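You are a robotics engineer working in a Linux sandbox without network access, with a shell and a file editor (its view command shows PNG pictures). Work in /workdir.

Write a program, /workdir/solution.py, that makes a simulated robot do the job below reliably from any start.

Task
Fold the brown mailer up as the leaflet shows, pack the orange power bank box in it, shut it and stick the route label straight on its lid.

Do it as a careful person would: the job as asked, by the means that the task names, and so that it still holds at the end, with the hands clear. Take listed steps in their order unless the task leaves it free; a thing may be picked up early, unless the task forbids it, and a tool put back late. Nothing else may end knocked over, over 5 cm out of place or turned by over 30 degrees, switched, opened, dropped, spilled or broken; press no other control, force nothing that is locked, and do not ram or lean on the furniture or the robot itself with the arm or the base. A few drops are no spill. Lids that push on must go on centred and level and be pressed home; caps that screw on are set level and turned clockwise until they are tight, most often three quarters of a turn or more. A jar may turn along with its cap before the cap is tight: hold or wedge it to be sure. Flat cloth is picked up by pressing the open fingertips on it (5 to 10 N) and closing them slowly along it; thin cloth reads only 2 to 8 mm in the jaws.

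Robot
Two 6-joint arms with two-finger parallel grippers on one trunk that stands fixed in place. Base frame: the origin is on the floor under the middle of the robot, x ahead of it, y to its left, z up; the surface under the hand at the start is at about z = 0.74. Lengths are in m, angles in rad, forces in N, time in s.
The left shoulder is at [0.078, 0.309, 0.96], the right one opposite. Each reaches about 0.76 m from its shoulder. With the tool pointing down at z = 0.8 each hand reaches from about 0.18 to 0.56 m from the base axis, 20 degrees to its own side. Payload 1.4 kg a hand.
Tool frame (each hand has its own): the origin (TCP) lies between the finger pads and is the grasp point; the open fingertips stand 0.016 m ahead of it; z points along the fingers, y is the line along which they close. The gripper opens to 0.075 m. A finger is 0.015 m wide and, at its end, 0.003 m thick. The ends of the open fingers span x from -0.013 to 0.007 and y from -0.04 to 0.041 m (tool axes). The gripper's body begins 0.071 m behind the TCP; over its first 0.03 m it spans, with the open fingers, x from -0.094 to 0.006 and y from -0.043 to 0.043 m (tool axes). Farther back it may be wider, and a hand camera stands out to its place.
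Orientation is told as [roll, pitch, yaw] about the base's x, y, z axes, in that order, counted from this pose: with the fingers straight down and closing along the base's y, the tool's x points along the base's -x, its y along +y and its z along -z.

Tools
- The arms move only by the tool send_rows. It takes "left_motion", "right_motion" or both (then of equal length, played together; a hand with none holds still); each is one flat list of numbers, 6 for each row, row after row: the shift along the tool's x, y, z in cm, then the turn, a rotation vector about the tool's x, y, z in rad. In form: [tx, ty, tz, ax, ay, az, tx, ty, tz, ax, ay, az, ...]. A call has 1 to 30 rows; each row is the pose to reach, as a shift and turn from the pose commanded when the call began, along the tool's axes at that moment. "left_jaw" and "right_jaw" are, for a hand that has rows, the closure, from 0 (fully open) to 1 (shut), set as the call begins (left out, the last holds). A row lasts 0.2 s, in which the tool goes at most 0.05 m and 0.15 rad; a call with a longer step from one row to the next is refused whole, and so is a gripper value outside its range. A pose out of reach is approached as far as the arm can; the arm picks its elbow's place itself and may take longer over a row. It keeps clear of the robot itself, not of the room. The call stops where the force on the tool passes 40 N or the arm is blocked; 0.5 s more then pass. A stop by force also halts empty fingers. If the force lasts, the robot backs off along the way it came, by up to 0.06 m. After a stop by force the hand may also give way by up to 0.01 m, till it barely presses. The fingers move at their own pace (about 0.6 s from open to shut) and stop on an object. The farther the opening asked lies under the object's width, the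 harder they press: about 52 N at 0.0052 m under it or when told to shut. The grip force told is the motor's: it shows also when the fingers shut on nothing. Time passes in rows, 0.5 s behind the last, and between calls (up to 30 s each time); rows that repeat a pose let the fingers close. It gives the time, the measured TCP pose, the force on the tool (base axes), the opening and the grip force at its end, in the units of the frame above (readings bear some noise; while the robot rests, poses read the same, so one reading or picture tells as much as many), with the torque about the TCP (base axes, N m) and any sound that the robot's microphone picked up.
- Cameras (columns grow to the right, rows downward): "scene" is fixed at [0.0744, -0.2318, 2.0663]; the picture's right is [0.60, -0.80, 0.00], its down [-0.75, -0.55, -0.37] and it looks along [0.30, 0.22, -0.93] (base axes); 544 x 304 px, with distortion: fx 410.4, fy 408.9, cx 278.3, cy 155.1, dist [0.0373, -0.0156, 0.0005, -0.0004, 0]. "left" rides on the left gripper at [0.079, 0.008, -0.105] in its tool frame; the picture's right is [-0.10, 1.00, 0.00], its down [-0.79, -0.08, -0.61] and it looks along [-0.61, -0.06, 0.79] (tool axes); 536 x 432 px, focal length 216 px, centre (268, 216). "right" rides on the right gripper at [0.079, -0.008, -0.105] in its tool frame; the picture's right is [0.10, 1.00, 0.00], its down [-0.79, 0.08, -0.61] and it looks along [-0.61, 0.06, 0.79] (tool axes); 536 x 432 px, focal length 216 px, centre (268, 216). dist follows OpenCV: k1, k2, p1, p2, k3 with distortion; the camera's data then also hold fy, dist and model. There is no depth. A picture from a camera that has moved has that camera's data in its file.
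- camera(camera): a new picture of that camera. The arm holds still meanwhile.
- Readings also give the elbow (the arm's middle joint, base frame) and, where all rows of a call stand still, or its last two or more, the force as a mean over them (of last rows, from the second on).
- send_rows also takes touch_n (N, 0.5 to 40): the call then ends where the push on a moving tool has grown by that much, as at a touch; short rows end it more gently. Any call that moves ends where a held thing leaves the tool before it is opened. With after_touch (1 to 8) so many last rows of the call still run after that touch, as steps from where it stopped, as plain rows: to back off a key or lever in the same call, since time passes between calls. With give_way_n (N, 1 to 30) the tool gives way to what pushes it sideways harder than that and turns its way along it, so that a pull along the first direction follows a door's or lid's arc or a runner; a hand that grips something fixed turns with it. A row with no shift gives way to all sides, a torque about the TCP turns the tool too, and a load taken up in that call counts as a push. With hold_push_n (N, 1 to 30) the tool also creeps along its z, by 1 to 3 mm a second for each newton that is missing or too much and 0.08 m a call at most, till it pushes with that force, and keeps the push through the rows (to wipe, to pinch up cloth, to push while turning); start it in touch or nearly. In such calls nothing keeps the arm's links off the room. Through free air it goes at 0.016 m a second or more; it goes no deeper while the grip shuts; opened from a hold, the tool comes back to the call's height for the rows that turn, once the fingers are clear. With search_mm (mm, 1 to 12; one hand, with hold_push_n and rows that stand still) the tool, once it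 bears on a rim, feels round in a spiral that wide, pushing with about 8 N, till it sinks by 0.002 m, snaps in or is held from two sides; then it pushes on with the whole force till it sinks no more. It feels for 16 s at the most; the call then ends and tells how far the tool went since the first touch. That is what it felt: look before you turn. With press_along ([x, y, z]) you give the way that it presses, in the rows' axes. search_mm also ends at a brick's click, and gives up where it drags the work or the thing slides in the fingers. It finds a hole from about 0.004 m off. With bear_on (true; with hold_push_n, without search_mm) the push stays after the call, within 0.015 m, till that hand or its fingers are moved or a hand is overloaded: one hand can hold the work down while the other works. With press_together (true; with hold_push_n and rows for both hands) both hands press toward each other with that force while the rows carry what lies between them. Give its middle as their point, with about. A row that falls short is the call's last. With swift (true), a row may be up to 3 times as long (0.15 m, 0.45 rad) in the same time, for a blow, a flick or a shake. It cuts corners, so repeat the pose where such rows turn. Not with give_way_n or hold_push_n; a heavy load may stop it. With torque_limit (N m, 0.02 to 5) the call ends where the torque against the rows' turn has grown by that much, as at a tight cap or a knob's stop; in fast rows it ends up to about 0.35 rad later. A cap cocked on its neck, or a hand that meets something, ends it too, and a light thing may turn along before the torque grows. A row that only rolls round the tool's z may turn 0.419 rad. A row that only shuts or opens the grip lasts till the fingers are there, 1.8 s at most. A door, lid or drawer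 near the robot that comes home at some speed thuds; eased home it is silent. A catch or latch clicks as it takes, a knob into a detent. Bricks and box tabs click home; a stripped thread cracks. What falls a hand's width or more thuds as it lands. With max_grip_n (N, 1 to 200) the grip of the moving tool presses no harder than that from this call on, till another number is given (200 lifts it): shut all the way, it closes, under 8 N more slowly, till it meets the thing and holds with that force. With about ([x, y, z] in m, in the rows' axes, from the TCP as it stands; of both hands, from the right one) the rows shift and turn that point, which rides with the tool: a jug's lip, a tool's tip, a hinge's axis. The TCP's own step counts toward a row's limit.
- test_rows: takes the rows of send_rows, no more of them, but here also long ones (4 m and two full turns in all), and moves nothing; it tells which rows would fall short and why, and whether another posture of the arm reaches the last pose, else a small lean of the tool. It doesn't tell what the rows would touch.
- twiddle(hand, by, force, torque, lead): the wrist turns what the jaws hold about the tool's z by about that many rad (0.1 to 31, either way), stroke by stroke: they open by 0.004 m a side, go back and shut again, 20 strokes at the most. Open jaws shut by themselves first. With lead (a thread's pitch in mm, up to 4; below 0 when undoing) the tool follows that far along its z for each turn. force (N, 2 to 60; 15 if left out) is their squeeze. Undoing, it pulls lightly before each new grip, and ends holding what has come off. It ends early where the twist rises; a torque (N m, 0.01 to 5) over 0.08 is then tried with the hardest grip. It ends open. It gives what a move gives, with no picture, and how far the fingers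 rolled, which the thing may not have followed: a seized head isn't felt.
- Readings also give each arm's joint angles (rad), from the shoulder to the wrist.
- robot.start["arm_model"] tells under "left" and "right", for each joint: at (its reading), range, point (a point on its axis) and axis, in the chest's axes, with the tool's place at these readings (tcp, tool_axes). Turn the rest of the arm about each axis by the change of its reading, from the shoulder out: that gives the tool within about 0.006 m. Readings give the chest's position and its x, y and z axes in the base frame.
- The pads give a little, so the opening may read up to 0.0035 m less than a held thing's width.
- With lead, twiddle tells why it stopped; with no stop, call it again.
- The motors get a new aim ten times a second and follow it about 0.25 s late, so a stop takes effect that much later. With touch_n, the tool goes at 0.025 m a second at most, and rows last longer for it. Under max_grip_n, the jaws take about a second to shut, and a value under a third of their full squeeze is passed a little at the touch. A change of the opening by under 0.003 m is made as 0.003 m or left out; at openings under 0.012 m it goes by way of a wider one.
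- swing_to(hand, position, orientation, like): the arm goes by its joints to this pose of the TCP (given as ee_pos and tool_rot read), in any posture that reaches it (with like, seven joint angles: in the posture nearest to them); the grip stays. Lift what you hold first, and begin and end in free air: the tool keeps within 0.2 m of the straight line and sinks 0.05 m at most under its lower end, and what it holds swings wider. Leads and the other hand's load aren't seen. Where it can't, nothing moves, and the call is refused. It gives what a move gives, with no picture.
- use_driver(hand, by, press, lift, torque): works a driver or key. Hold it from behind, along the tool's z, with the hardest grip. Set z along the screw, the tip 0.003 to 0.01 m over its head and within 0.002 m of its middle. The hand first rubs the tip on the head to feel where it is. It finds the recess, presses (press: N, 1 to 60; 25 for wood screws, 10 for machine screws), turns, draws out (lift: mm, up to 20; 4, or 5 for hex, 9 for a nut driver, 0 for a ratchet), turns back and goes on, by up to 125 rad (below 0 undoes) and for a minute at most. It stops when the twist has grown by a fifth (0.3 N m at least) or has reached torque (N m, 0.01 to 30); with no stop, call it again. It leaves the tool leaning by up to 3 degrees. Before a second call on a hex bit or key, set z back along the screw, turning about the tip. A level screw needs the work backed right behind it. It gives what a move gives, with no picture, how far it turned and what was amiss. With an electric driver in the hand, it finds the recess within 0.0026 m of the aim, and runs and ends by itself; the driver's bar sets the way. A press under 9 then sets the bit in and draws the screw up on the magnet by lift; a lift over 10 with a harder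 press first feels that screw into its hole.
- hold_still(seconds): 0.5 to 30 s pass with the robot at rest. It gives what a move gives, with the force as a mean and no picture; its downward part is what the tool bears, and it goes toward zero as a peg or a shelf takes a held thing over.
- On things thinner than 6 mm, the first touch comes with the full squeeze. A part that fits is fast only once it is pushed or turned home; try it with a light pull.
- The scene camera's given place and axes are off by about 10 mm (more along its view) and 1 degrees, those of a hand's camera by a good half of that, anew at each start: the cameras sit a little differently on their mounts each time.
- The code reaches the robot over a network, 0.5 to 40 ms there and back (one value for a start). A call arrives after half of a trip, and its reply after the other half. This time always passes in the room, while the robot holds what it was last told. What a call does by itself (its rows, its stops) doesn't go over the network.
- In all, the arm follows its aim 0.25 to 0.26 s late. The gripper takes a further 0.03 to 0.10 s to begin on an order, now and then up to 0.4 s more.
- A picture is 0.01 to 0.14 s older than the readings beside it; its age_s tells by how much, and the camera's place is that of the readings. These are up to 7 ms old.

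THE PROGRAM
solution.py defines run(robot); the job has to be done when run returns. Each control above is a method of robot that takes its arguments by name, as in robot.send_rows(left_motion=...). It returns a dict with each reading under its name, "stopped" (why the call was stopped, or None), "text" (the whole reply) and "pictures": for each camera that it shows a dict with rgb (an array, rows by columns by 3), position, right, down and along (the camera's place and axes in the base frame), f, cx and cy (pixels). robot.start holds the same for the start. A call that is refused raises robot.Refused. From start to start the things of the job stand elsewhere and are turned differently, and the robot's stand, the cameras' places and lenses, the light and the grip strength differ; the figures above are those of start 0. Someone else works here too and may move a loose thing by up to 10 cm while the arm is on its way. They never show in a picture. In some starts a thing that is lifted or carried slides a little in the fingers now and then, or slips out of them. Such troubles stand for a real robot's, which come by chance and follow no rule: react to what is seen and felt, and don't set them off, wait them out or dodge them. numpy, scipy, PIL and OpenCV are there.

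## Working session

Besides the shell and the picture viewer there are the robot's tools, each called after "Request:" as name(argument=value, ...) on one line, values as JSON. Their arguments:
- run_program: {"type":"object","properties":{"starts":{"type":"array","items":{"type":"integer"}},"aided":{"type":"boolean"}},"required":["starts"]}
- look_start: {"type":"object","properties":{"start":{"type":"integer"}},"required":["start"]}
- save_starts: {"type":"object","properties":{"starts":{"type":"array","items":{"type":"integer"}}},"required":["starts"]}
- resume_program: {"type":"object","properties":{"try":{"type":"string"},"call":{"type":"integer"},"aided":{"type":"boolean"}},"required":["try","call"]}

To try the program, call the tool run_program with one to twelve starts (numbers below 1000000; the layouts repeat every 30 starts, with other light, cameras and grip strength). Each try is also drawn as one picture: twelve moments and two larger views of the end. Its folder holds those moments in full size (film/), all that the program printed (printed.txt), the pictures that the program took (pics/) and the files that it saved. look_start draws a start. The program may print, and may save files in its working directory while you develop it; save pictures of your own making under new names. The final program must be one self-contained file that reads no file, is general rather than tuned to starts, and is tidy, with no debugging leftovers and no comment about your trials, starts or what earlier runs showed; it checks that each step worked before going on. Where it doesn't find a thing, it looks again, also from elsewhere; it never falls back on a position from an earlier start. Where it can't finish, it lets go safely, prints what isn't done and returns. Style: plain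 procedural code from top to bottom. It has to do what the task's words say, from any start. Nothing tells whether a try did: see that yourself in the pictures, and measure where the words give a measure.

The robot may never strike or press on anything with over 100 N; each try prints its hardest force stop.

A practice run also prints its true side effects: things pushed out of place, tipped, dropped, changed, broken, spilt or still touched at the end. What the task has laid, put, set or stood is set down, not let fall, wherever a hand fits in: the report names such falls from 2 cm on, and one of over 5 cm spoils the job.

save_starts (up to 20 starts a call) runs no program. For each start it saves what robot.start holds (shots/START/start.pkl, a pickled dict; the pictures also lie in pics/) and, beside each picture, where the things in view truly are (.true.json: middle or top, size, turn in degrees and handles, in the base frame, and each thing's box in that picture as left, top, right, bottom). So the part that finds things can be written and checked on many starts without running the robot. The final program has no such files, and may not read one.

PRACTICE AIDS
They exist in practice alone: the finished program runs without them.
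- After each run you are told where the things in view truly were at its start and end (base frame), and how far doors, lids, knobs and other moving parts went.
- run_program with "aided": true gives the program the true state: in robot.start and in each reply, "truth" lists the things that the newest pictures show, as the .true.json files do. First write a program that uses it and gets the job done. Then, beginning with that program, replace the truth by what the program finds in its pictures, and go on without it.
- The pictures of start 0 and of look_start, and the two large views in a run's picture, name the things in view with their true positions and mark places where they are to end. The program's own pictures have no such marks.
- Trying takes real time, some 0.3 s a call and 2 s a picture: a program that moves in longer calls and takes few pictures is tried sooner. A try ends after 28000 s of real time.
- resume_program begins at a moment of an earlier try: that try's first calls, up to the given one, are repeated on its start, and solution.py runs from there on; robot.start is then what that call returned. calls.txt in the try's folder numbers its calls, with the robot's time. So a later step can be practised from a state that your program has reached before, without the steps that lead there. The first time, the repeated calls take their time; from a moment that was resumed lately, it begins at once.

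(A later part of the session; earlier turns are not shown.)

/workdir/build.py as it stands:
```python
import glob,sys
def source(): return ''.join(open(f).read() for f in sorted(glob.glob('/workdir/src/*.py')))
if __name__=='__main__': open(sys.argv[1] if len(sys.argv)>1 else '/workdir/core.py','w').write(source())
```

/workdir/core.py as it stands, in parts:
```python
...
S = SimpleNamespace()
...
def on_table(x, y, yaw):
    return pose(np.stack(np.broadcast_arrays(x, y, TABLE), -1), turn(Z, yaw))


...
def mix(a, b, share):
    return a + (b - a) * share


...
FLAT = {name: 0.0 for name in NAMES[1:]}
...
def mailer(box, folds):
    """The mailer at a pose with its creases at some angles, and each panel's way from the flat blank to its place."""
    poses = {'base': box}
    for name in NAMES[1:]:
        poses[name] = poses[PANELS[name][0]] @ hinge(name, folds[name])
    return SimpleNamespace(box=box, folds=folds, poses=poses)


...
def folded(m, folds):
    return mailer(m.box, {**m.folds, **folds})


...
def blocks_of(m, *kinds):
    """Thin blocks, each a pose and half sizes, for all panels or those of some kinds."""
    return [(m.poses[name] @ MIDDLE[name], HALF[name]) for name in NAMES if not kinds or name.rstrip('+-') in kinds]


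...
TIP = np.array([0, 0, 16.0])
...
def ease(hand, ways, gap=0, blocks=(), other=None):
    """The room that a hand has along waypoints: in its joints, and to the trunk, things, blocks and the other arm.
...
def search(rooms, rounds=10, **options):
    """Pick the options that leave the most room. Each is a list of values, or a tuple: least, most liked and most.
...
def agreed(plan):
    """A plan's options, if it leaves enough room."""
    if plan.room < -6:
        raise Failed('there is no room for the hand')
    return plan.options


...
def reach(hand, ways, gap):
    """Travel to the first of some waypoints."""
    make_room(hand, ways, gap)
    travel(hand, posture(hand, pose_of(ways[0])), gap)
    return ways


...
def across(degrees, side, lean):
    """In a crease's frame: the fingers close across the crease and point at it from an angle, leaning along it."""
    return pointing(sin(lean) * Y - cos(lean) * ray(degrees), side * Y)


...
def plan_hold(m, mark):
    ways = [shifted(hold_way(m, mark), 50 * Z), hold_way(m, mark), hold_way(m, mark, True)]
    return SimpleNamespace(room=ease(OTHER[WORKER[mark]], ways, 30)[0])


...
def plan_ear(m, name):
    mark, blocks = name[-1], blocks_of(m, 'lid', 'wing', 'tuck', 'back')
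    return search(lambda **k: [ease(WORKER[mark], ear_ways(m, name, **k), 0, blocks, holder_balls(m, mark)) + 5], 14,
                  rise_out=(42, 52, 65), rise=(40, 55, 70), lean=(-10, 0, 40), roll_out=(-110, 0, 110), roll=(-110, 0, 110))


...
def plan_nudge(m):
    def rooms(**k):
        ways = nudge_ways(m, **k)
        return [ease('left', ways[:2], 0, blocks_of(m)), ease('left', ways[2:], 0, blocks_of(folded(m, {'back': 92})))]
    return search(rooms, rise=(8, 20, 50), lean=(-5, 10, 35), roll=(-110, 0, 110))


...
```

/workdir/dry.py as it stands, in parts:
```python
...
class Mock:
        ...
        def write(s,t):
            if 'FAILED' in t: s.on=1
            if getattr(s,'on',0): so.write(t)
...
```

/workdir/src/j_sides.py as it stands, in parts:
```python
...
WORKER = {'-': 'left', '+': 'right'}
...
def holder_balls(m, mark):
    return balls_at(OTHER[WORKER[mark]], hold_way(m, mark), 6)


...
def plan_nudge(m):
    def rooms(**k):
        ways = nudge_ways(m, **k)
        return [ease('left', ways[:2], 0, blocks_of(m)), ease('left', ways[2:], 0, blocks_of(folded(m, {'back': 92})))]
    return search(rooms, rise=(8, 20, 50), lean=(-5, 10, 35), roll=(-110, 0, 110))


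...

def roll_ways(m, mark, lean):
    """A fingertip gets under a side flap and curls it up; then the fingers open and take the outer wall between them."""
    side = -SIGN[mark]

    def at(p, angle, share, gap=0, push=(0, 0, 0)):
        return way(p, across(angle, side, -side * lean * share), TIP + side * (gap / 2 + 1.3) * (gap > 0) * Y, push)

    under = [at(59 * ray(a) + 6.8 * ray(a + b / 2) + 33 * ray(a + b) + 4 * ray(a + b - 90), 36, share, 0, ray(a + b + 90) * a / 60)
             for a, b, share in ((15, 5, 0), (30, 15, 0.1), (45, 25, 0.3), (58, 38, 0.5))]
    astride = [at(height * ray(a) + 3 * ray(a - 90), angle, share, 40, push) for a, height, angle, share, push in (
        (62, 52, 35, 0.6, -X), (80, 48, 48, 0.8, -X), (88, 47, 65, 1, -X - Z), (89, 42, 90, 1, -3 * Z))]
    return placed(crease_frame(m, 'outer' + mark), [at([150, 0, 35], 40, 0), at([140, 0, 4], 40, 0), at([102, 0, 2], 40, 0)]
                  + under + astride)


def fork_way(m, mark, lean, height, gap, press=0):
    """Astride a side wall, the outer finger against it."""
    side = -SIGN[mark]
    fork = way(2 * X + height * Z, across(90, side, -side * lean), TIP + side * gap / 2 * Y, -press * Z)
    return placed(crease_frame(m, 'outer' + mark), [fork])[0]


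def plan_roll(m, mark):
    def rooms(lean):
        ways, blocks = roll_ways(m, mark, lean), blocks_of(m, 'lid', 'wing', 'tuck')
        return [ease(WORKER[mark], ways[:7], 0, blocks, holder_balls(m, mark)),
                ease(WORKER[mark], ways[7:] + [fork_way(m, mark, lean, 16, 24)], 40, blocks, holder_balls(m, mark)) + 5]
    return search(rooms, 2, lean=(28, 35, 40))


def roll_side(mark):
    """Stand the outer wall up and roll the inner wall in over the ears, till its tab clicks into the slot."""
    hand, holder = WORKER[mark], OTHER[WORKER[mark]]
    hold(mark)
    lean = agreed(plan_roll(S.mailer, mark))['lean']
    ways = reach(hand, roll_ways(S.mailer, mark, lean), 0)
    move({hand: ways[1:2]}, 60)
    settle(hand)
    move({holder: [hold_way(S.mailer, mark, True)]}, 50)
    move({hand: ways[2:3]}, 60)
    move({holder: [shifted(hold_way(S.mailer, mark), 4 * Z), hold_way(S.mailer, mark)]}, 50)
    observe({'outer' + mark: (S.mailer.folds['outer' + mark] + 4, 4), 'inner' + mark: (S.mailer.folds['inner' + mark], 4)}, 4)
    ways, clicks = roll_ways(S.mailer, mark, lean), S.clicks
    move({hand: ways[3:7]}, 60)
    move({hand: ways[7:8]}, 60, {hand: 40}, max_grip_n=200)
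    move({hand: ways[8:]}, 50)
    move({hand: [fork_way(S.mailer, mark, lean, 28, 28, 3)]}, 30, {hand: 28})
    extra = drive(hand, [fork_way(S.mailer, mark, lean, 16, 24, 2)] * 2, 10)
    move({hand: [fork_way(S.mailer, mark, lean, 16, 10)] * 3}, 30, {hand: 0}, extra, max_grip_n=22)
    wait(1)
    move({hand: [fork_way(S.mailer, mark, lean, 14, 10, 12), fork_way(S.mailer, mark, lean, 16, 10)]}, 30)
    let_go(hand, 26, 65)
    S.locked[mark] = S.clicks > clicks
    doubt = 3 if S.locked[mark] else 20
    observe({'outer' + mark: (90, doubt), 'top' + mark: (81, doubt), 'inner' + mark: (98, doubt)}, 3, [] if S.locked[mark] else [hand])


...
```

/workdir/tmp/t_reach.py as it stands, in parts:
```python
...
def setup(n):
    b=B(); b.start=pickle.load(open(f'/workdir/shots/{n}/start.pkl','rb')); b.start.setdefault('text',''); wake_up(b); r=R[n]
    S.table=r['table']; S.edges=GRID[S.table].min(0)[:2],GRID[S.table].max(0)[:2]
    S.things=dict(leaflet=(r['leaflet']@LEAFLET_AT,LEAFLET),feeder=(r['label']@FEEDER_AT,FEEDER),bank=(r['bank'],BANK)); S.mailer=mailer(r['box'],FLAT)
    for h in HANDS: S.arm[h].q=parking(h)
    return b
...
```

```bash
cd /workdir; python - <<'EOF'
def sub(f,a,b,c=1):
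    s=open(f).read(); assert a in s,(f,a); open(f,'w').write(s.replace(a,b,c))
f='src/j_sides.py'
sub(f,'def roll_ways(m, mark, lean):','def roll_ways(m, mark, rise, lean_out, lean):')
sub(f,'across(angle, side, -side * lean * share), TIP + side * (gap / 2 + 1.3) * (gap > 0) * Y, push)','''across(angle, side, -side * mix(lean_out, lean, share)),
                   TIP + side * (gap / 2 + 1.3) * (gap > 0) * Y, push)''')
sub(f,'[at([150, 0, 35], 40, 0), at([140, 0, 4], 40, 0),','[at([144, 0, 35], rise, 0), at([138, 0, 4], rise, 0),')
sub(f,'(89, 42, 90, 1, -3 * Z)','(89, 42, 86, 1, -3 * Z)')
sub(f,'''    def rooms(lean):
        ways, blocks = roll_ways(m, mark, lean), blocks_of(m, 'lid', 'wing', 'tuck')
        return [ease(WORKER[mark], ways[:7], 0, blocks, holder_balls(m, mark)),
                ease(WORKER[mark], ways[7:] + [fork_way(m, mark, lean, 16, 24)], 40, blocks, holder_balls(m, mark)) + 5]
    return search(rooms, 2, lean=(28, 35, 40))''','''    def rooms(**k):
        ways, around = roll_ways(m, mark, **k), (blocks_of(m, 'lid', 'wing', 'tuck'), holder_balls(m, mark))
        return [ease(WORKER[mark], ways[:7], 0, *around) + 4,
                ease(WORKER[mark], ways[7:] + [fork_way(m, mark, k['lean'], 28, 28)], 30, *around) + 5]
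    return search(rooms, 5, rise=(40, 40, 65), lean_out=(-20, 0, 35), lean=(28, 35, 40))''')
sub(f,'''    lean = agreed(plan_roll(S.mailer, mark))['lean']
    ways = reach(hand, roll_ways(S.mailer, mark, lean), 0)''','''    k = agreed(plan_roll(S.mailer, mark))
    ways, lean = reach(hand, roll_ways(S.mailer, mark, **k), 0), k['lean']''')
sub(f,'roll_ways(S.mailer, mark, lean), S.clicks','roll_ways(S.mailer, mark, **k), S.clicks')
EOF
python build.py; cd tmp; export OMP_NUM_THREADS=1; (python t_station.py $(seq 0 14) > o1.txt 2>&1 & python t_station.py $(seq 15 29) > o2.txt 2>&1; wait); cat o1.txt o2.txt | sed 's/\. / /g; s/\.\]/]/g; s/  */ /g'
```

```text
0 B [410 60 0] [67 25 25 23 25] l0/9/66 l0/6/67 A- [410 20 -60] [67 51 12 25 24] A+ [410 170 -95] [67 53 24 25 25] 10s
1 B [410 60 0] [72 25 25 23 25] l0/9/14 l0/11/44 l0/6/70 A- [410 40 -60] [70 48 13 26 23] A+ [410 170 -95] [115 53 24 25 25] 8s
2 B [410 60 0] [72 25 25 23 25] l0/6/54 l0/11/52 l0/6/55 A- [410 40 -60] [55 48 13 26 23] A+ [410 170 -95] [119 53 24 25 25] 9s
3 B [410 60 0] [56 25 25 23 25] l0/7/28 l0/7/47 A- [410 60 -70] [47 53 25 25 24] A+ [410 90 -95] [77 53 16 25 23] 8s
4 B [410 60 0] [72 25 25 23 25] r14/4/32 l0/6/72 A- [410 20 -60] [93 51 12 25 24] A+ [410 170 -95] [115 53 24 25 25] 8s
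5 B [390 60 0] [34 25 25 23 25] l-14/4/28 l0/8/34 r0/6/34 A- [410 20 -60] [113 51 12 25 24] A+ [410 170 -95] [96 53 24 25 25] 9s
6 B [410 60 0] [42 25 25 23 25] r0/5/8 l0/9/42 A- [410 -60 -90] [122 69 25 25 24] A+ [410 -60 -90] [122 53 13 25 23] 6s
7 B [410 60 0] [72 25 25 23 25] r0/4/37 l0/6/60 A- [390 60 -60] [60 51 10 19 20] A+ [410 90 -95] [99 53 16 25 21] 7s
8 B [410 120 -10] [56 25 25 21 25] l0/4/56 l0/5/42 A- [450 80 -60] [46 28 24 25 24] A+ [ 410 210 -105] [117 53 20 25 24] 11s
9 B [410 60 0] [72 22 25 23 25] l0/7/72 l0/8/42 A- [410 100 -80] [42 52 25 25 24] A+ [ 410 90 -105] [59 53 22 25 12] 9s
10 B [410 60 0] [67 25 25 23 25] r0/6/4 l0/6/67 A- [410 20 -60] [67 51 12 25 24] A+ [410 170 -95] [67 53 24 25 25] 10s
11 B [410 60 0] [67 25 25 23 25] l0/4/67 l0/8/30 A- [390 80 -80] [47 60 24 25 24] A+ [410 170 -85] [67 48 22 25 14] 9s
12 B [410 60 0] [55 25 25 23 25] r14/8/55 r0/6/55 A- [430 20 -60] [75 45 13 25 24] A+ [ 430 30 -105] [75 53 18 25 24] 8s
13 B [410 60 0] [67 25 25 23 25] l0/11/54 l0/8/58 A- [410 -40 -80] [58 70 25 25 25] A+ [410 90 -95] [67 53 12 25 24] 8s
14 B [390 60 0] [44 16 25 23 25] l0/5/40 l0/8/44 A- [390 100 -80] [44 57 24 25 24] A+ [410 170 -95] [107 53 25 25 24] 7s
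15 B [430 60 0] [35 25 25 23 25] l-28/4/63 l0/7/35 r0/6/35 A- [450 20 -60] [55 39 15 25 24] A+ [430 90 -95] [35 53 14 25 25] 9s
16 B [410 60 0] [72 25 25 23 25] l14/9/44 l0/9/72 A- [410 -60 -90] [74 69 25 25 24] A+ [410 90 -95] [119 53 12 25 24] 7s
17 B [430 60 0] [35 25 25 23 25] l0/8/30 r0/6/35 A- [450 20 -60] [55 39 15 25 24] A+ [430 90 -95] [35 53 14 25 25] 9s
18 B [410 60 0] [57 25 25 23 25] r28/7/31 l0/9/57 A- [410 -60 -90] [93 69 25 25 24] A+ [410 -60 -90] [93 53 13 25 20] 6s
19 B [410 60 0] [54 25 25 23 25] l0/8/9 l0/8/25 A- [370 100 -80] [58 60 20 25 23] A+ [410 170 -95] [82 53 25 25 13] 8s
20 B [390 60 0] [36 25 25 23 25] l0/4/36 l0/9/36 l0/10/36 A- [370 0 -90] [42 68 23 26 24] A+ [410 90 -95] [54 53 16 25 11] 8s
21 B [370 140 10] [24 25 25 3 25] l0/7/-28 l0/10/24 l0/8/23 A- [390 80 -70] [75 55 24 25 22] A+ [410 90 -95] [76 53 15 25 20] 11s
22 B [410 60 0] [72 25 25 23 25] l0/6/64 l0/6/72 A- [410 20 -60] [96 51 12 25 24] A+ [410 170 -95] [167 53 24 25 25] 8s
23 B [410 140 0] [72 25 25 22 25] l0/12/36 l0/6/53 A- [430 100 -60] [53 31 24 25 23] A+ [ 410 190 -105] [113 53 25 25 24] 9s
24 B [410 60 0] [72 25 25 23 25] l0/10/52 l0/6/72 A- [410 20 -60] [86 51 12 25 24] A+ [410 170 -95] [167 53 24 25 25] 8s
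25 B [410 60 0] [67 25 25 23 25] l0/3/63 l0/10/65 l0/6/58 A- [410 20 -60] [58 51 12 25 24] A+ [410 170 -95] [67 53 24 25 25] 9s
26 B [424 -50 28] [12 25 25 11 25] X r0/9/12 r0/4/78 A- [410 -60 -90] [78 69 25 25 24] A+ [410 90 -95] [131 53 12 25 24] 8s
27 B [410 60 0] [72 25 25 23 25] r14/7/36 l0/6/72 A- [410 20 -60] [115 51 12 25 24] A+ [410 170 -95] [115 53 24 25 25] 9s
28 B [410 60 0] [67 25 25 23 25] l0/11/67 l0/6/51 A- [470 80 -60] [51 19 22 25 25] A+ [410 90 -95] [51 53 16 25 16] 8s
29 B [410 60 0] [45 25 25 23 25] r0/6/12 l0/6/45 A- [410 20 -60] [88 51 12 25 24] A+ [410 90 -95] [134 53 16 25 24] 7s
```

```bash
cd /workdir/tmp; cat > t1.py <<'EOF'
from t_reach import *
setup(22); S.things.pop('bank')
for mark in '-+':
  for p in ((410,20,-90),(410,60,-90),(410,-30,-90),(380,20,-90),(440,20,-90),(410,20,-75),(410,90,-95),(410,130,-95),(380,130,-95),(440,130,-95)):
    m=mailer(on_table(*p),{**FLAT,'back':92,'lid':-24,'front':90,'back ear+':-43,'back ear-':-43}); e={'front ear'+mark:90,'back ear'+mark:90}
    print(mark,p,np.array([q.room for q in (plan_hold(m,mark),plan_roll(folded(m,e),mark),plan_ear(m,'front ear'+mark),plan_ear(m,'back ear'+mark),plan_nudge(folded(m,{**e,'back':80})))]),{k:round(float(v)) for k,v in plan_roll(folded(m,e),mark).options.items()})
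EOF
OMP_NUM_THREADS=1 python t1.py
```

```text
- (410, 20, -90) [69. 25. 25. 24.  7.] {'rise': 40, 'lean_out': 0, 'lean': 35}
- (410, 60, -90) [63. 25. 25. 24.  4.] {'rise': 40, 'lean_out': 0, 'lean': 35}
- (410, -30, -90) [71. 25. 25. 24.  9.] {'rise': 40, 'lean_out': 0, 'lean': 35}
- (380, 20, -90) [71. 24. 25. 24. 10.] {'rise': 40, 'lean_out': -1, 'lean': 39}
- (440, 20, -90) [62. 25. 25. 22.  3.] {'rise': 40, 'lean_out': 0, 'lean': 35}
- (410, 20, -75) [61. 25. 25. 24. 17.] {'rise': 40, 'lean_out': 0, 'lean': 35}
- (410, 90, -95) [59. 25. 25. 20. -3.] {'rise': 40, 'lean_out': 0, 'lean': 35}
- (410, 130, -95) [52. 25. 25. 21. -2.] {'rise': 40, 'lean_out': 5, 'lean': 35}
- (380, 130, -95) [45. 24. 25. 24. -2.] {'rise': 40, 'lean_out': 0, 'lean': 35}
- (440, 130, -95) [45. 25. 25. 17. -2.] {'rise': 40, 'lean_out': 8, 'lean': 35}
+ (410, 20, -90) [53.  6. 25. 24.  3.] {'rise': 40, 'lean_out': 28, 'lean': 36}
+ (410, 60, -90) [53. 10. 25. 24.  2.] {'rise': 48, 'lean_out': 2, 'lean': 40}
+ (410, -30, -90) [53. 11. 25. 19. -0.] {'rise': 40, 'lean_out': 32, 'lean': 28}
+ (380, 20, -90) [43. -1. 25. 24.  0.] {'rise': 40, 'lean_out': 6, 'lean': 35}
+ (440, 20, -90) [53. -1. 25. 22. -1.] {'rise': 55, 'lean_out': 35, 'lean': 35}
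+ (410, 20, -75) [53. -2. 25. 12. 11.] {'rise': 57, 'lean_out': -6, 'lean': 35}
+ (410, 90, -95) [53. 12. 25. 24. -3.] {'rise': 40, 'lean_out': 0, 'lean': 36}
+ (410, 130, -95) [53. 21. 25. 25. -2.] {'rise': 40, 'lean_out': -2, 'lean': 40}
+ (380, 130, -95) [44. 18. 25. 25. -2.] {'rise': 40, 'lean_out': 3, 'lean': 40}
+ (440, 130, -95) [53. 20. 25. 24. -2.] {'rise': 40, 'lean_out': 0, 'lean': 36}
```

```bash
cd /workdir; cat runs/072_start22/printed.txt | cut -c1-220 | sed 's/fe+=.*wi+/wi+/; s/fe+.*in-=[0-9]*//' | head -40; echo; cat runs/070_start22/printed.txt | cut -c1-260 | sed 's/fe+=[0-9]* be+=[0-9]* ou+=[0-9]* to+=[0-9]* in+=[0-9]*//; s/fe-=[0-9]* be-=[0-9]* ou-=[0-9]* to-=[0-9]* in-=[0-9]*//' | head -20; echo; cat runs/074_start22/printed.txt | cut -c1-200
```

```text
   chose {'b0': 182, 'e0': 63, 'r0': -7} 20
   chose {'b': -35, 'e': 47, 'r': -110} 17
409 ready [-16  24 195] fr=90 ba=91 li=3 tu=64 wi+=91 fe-=90? be-=90? ou-=90 to-=80 in-=99 wi-=90 | box [0 0 0] 0 
== snap 409  t=818
411 both (25, 77) [ 2. -3. -5.] [-12 -19 145] fr=90 ba=91 li=28 tu=74 wi+=91 fe-=90? be-=90? ou-=90 to-=80 in-=99 wi-=90 | box [0 0 0] 0 
412 both (45, 88) [ 1. -1. -5.] [-11 -39 120] fr=90 ba=91 li=46 tu=85 wi+=91 fe-=90? be-=90? ou-=90 to-=80 in-=99 wi-=90 | box [0 0 0] 0 
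413 both (52, 64) [-0. -1. -4.] [-17 -59 120] fr=90 ba=91 li=46 tu=70 wi+=91 fe-=90? be-=90? ou-=90 to-=80 in-=99 wi-=90 | box [ -6 -11   0] 6 
414 both (52, 64) [-1. -2. -5.] [-17 -65 117] fr=90 ba=91 li=47 tu=70 wi+=91 fe-=90? be-=90? ou-=90 to-=80 in-=99 wi-=90 | box [ -6 -12   0] 6 
415 both (52, 82) [-1. -3. -7.] [-18 -63 100] fr=90 ba=91 li=53 tu=90 wi+=91 fe-=90? be-=90? ou-=90 to-=80 in-=99 wi-=90 | box [ -7 -11   0] 5 
416 both (52, 100) [-2. -5. -7.] [-13 -56  82] fr=90 ba=91 li=55 tu=111 wi+=91 fe-=90? be-=90? ou-=90 to-=80 in-=99 wi-=90 | box [-7 -9  0] 5 
417 both (52, 118) [-2. -5. -7.] [ -9 -41  76] fr=90 ba=91 li=55 tu=136 wi+=91 fe-=90? be-=90? ou-=90 to-=80 in-=99 wi-=90 | box [-7 -9  0] 5 
418 both (59, 118) [-2.  0. -1.] [-11 -41  74] fr=90 ba=91 li=50 tu=133 wi+=91 fe-=90? be-=90? ou-=90 to-=80 in-=99 wi-=90 | box [-7 -9  0] 6 
419 both (66, 112) [-2.  2.  3.] [-10 -42  66] fr=90 ba=91 li=53 tu=133 wi+=91 fe-=90? be-=90? ou-=90 to-=80 in-=99 wi-=90 | box [-7 -9  0] 6 
420 in [-41  14  78] fr=90 ba=91 li=62 tu=106 wi+=91 fe-=90? be-=90? ou-=90 to-=80 in-=99 wi-=90 | box [-7 -9  0] 6 
421 home [-43  -2  61] fr=89 ba=91 li=91 tu=88 wi+=91 fe-=90? be-=90? ou-=90 to-=80 in-=99 wi-=90 | box [ -9 -19   0] 8 
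422 held  fr=89 ba=91 li=91 tu=88 wi+=91 fe-=90? be-=90? ou-=90 to-=80 in-=99 wi-=90 | box [ -9 -19   0] 8 
423 off  fr=89 ba=91 li=91 tu=88 wi+=91 fe-=90? be-=90? ou-=90 to-=80 in-=99 wi-=90 | box [ -9 -19   0] 8 
424 later  fr=89 ba=91 li=91 tu=88 wi+=91 fe-=90? be-=90? ou-=90 to-=80 in-=99 wi-=90 | box [ -9 -19   0] 8 
== snap 428  t=859
[{'name': 'brown mailer', 'centre': [0.41, 0.109, 0.741], 'size': [0.176, 0.103, 0.003], 'yaw': -86.0, 'tilt': 0, 'foot_top_z': [0.74, 0.743]}, {'name': 'orange power bank box', 'centre': [0.403, 0.111, 0.758], 'size': [

   chose {'v': 35, 'side': -1, 'lean': 59, 'slant': 4, 'lid': -18, 'top': 108} 20
380 at [-33  60 177] fr=89 ba=91 li=-16 tu=45 fe+=89? be+=89? ou+=90 to+=81 in+=98 wi+=91 fe-=90? be-=90? ou-=90 to-=80 in-=99 | box [0 0 0] 0 
383 seized 2.3 27N [-33  61 177] fr=90 ba=91 li=-15 tu=48 fe+=89? be+=89? ou+=90 to+=81 in+=98 wi+=91 fe-=90? be-=90? ou-=90 to-=80 in-=99 | box [0 2 0] 0 
384 tuck [-33  54 158] fr=90 ba=91 li=-17 tu=107 fe+=89? be+=89? ou+=90 to+=81 in+=98 wi+=91 fe-=90? be-=90? ou-=90 to-=80 in-=99 | box [0 2 0] -1 
   chose {'b0': 4, 'e0': 30, 'r0': -93, 'b1': 21, 'e1': 1, 'r1': -10} 10
388 half [-101   36  113] fr=90 ba=91 li=-17 tu=108 fe+=89? be+=89? ou+=90 to+=81 in+=98 wi+=91 fe-=90? be-=90? ou-=90 to-=80 in-=99 wi-=56 | box [-1 -1  0] 0 
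393 over [-46  46 118] fr=90 ba=91 li=-17 tu=108 fe+=89? be+=89? ou+=90 to+=81 in+=98 wi+=91 fe-=90? be-=90? ou-=90 to-=80 in-=99 wi-=154 | box [-1 -1  0] 0 
395 held  fr=90 ba=91 li=-17 tu=108 fe+=89? be+=89? ou+=90 to+=81 in+=98 wi+=91 fe-=90? be-=90? ou-=90 to-=80 in-=99 wi-=153 | box [-1 -1  0] 0 
397 off  fr=90 ba=91 li=-17 tu=108 fe+=89? be+=89? ou+=90 to+=81 in+=98 wi+=91 fe-=90? be-=90? ou-=90 to-=80 in-=99 wi-=90 | box [-1 -1  0] 0 
== snap 398  t=797
399 pulled [-31 -20 155] fr=90 ba=91 li=21 tu=60 fe+=89 be+=90? ou+=90? to+=81 in+=98 wi+=91 fe-=90? be-=90? ou-=90 to-=80 in-=99 wi-=90 | box [ 2 -6  0] -1 
== snap 399  t=800
   chose {'b0': 180, 'e0': 57, 'r0': 4, 'b1': 166, 'e1': 54, 'r1': 19} 20
402 behind [-32  33 121] fr=90 ba=91 li=21 tu=60 fe+=89? be+=90? ou+=90 to+=81 in+=98? wi+=91 fe-=90? be-=90? ou-=90 to-=80 in-=99 wi-=90 | box [ 1 -1  0] 0 
404 let go  fr=90 ba=91 li=9 tu=64 fe+=89? be+=90? ou+=90 to+=81 in+=98? wi+=91 fe-=90? be-=90? ou-=90 to-=80 in-=99 wi-=90 | box [  0 -11   0] 4 
405 l48 [-34   1 101] fr=90 ba=91 li=8 tu=64 fe+=89? be+=90? ou+=90 to+=81 in+=98? wi+=91 fe-=90? be-=90? ou-=90 to-=80 in-=99 wi-=90 | box [  0 -44   0] 12 
== snap 407  t=811
   chose {'b': -57, 'e': 40, 'r': -10} 26
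410 t116 [ 36 -26  99] fr=90 ba=91 li=8 tu=64 fe+=89? be+=90? ou+=90 to+=81 in+=98 wi+=91 fe-=90? be-=90? ou-=90 to-=80 in-=99 wi-=90 | box [-1 -2  0] 0 
== snap 410  t=818

   chose {'b': 153, 'e': 64, 'r': -35} 3
459 over [17.8 10.8 96. ] 1.0 34 [0.815, 0.856]  tip [ 22. -14. 111.]  0.2 50N box [410. 109.] -86
460 a33 [17.9 12.8 80. ] 1.0 30 [0.802, 0.839]  tip [ 21. -13.  95.]  0.2 50N box [410. 109.] -86
461 a28 [19.  13.7 78. ] 1.0 24 [0.802, 0.834]  tip [ 22. -14.  90.]  0.2 50N box [410. 109.] -86
462 a21 [17.7  9.8 75. ] 1.0 19 [0.802, 0.829]  tip [ 21. -18.  84.]  0.2 50N box [410. 109.] -86
463 a14 [18.7  9.7 71. ] 1.0 12 [0.802, 0.821]  tip [ 21. -19.  77.]  0.2 50N box [410. 109.] -86
464 a8 [18.7  8.7 69. ] 1.0 1 [0.801, 0.816]  tip [ 21. -20.  72.]  0.2 50N box [410. 109.] -86
467 pressed [18.7  9.7 67. ] 1.0 1 [0.801, 0.814]  tip [25. 16. 63.]  0.0 35N box [409. 109.] -86
468 pressed [18.9  9.4 66. ] 0.0 3 [0.799, 0.813]  tip [21.  2. 63.]  0.0 35N box [408. 109.] -85
== snap 468  t=920
470 open [17.7  7.5 63. ] 0.0 3 [0.799, 0.807]  tip [ 23. -21.  68.]  12.2 0N box [408. 108.] -85
472 back6 [18.7  7.4 62. ] 0.0 3 [0.799, 0.805]  tip [ 23. -26.  67.]  12.2 0N box [408. 108.] -85
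473 back12 [18.7  7.4 62. ] 0.0 3 [0.799, 0.805]  tip [ 22. -31.  69.]  12.2 0N box [408. 108.] -85
474 back20 [18.7  7.4 62. ] 0.0 3 [0.799, 0.805]  tip [ 17. -39.  74.]  12.2 0N box [408. 108.] -85
475 back35 [18.7  7.4 62. ] 0.0 3 [0.799, 0.805]  tip [ 15. -50.  81.]  12.2 0N box [408. 108.] -85
FAILED [('run', 18), ('move', 410), ('send', 379)] the arm fell short of a pose
```

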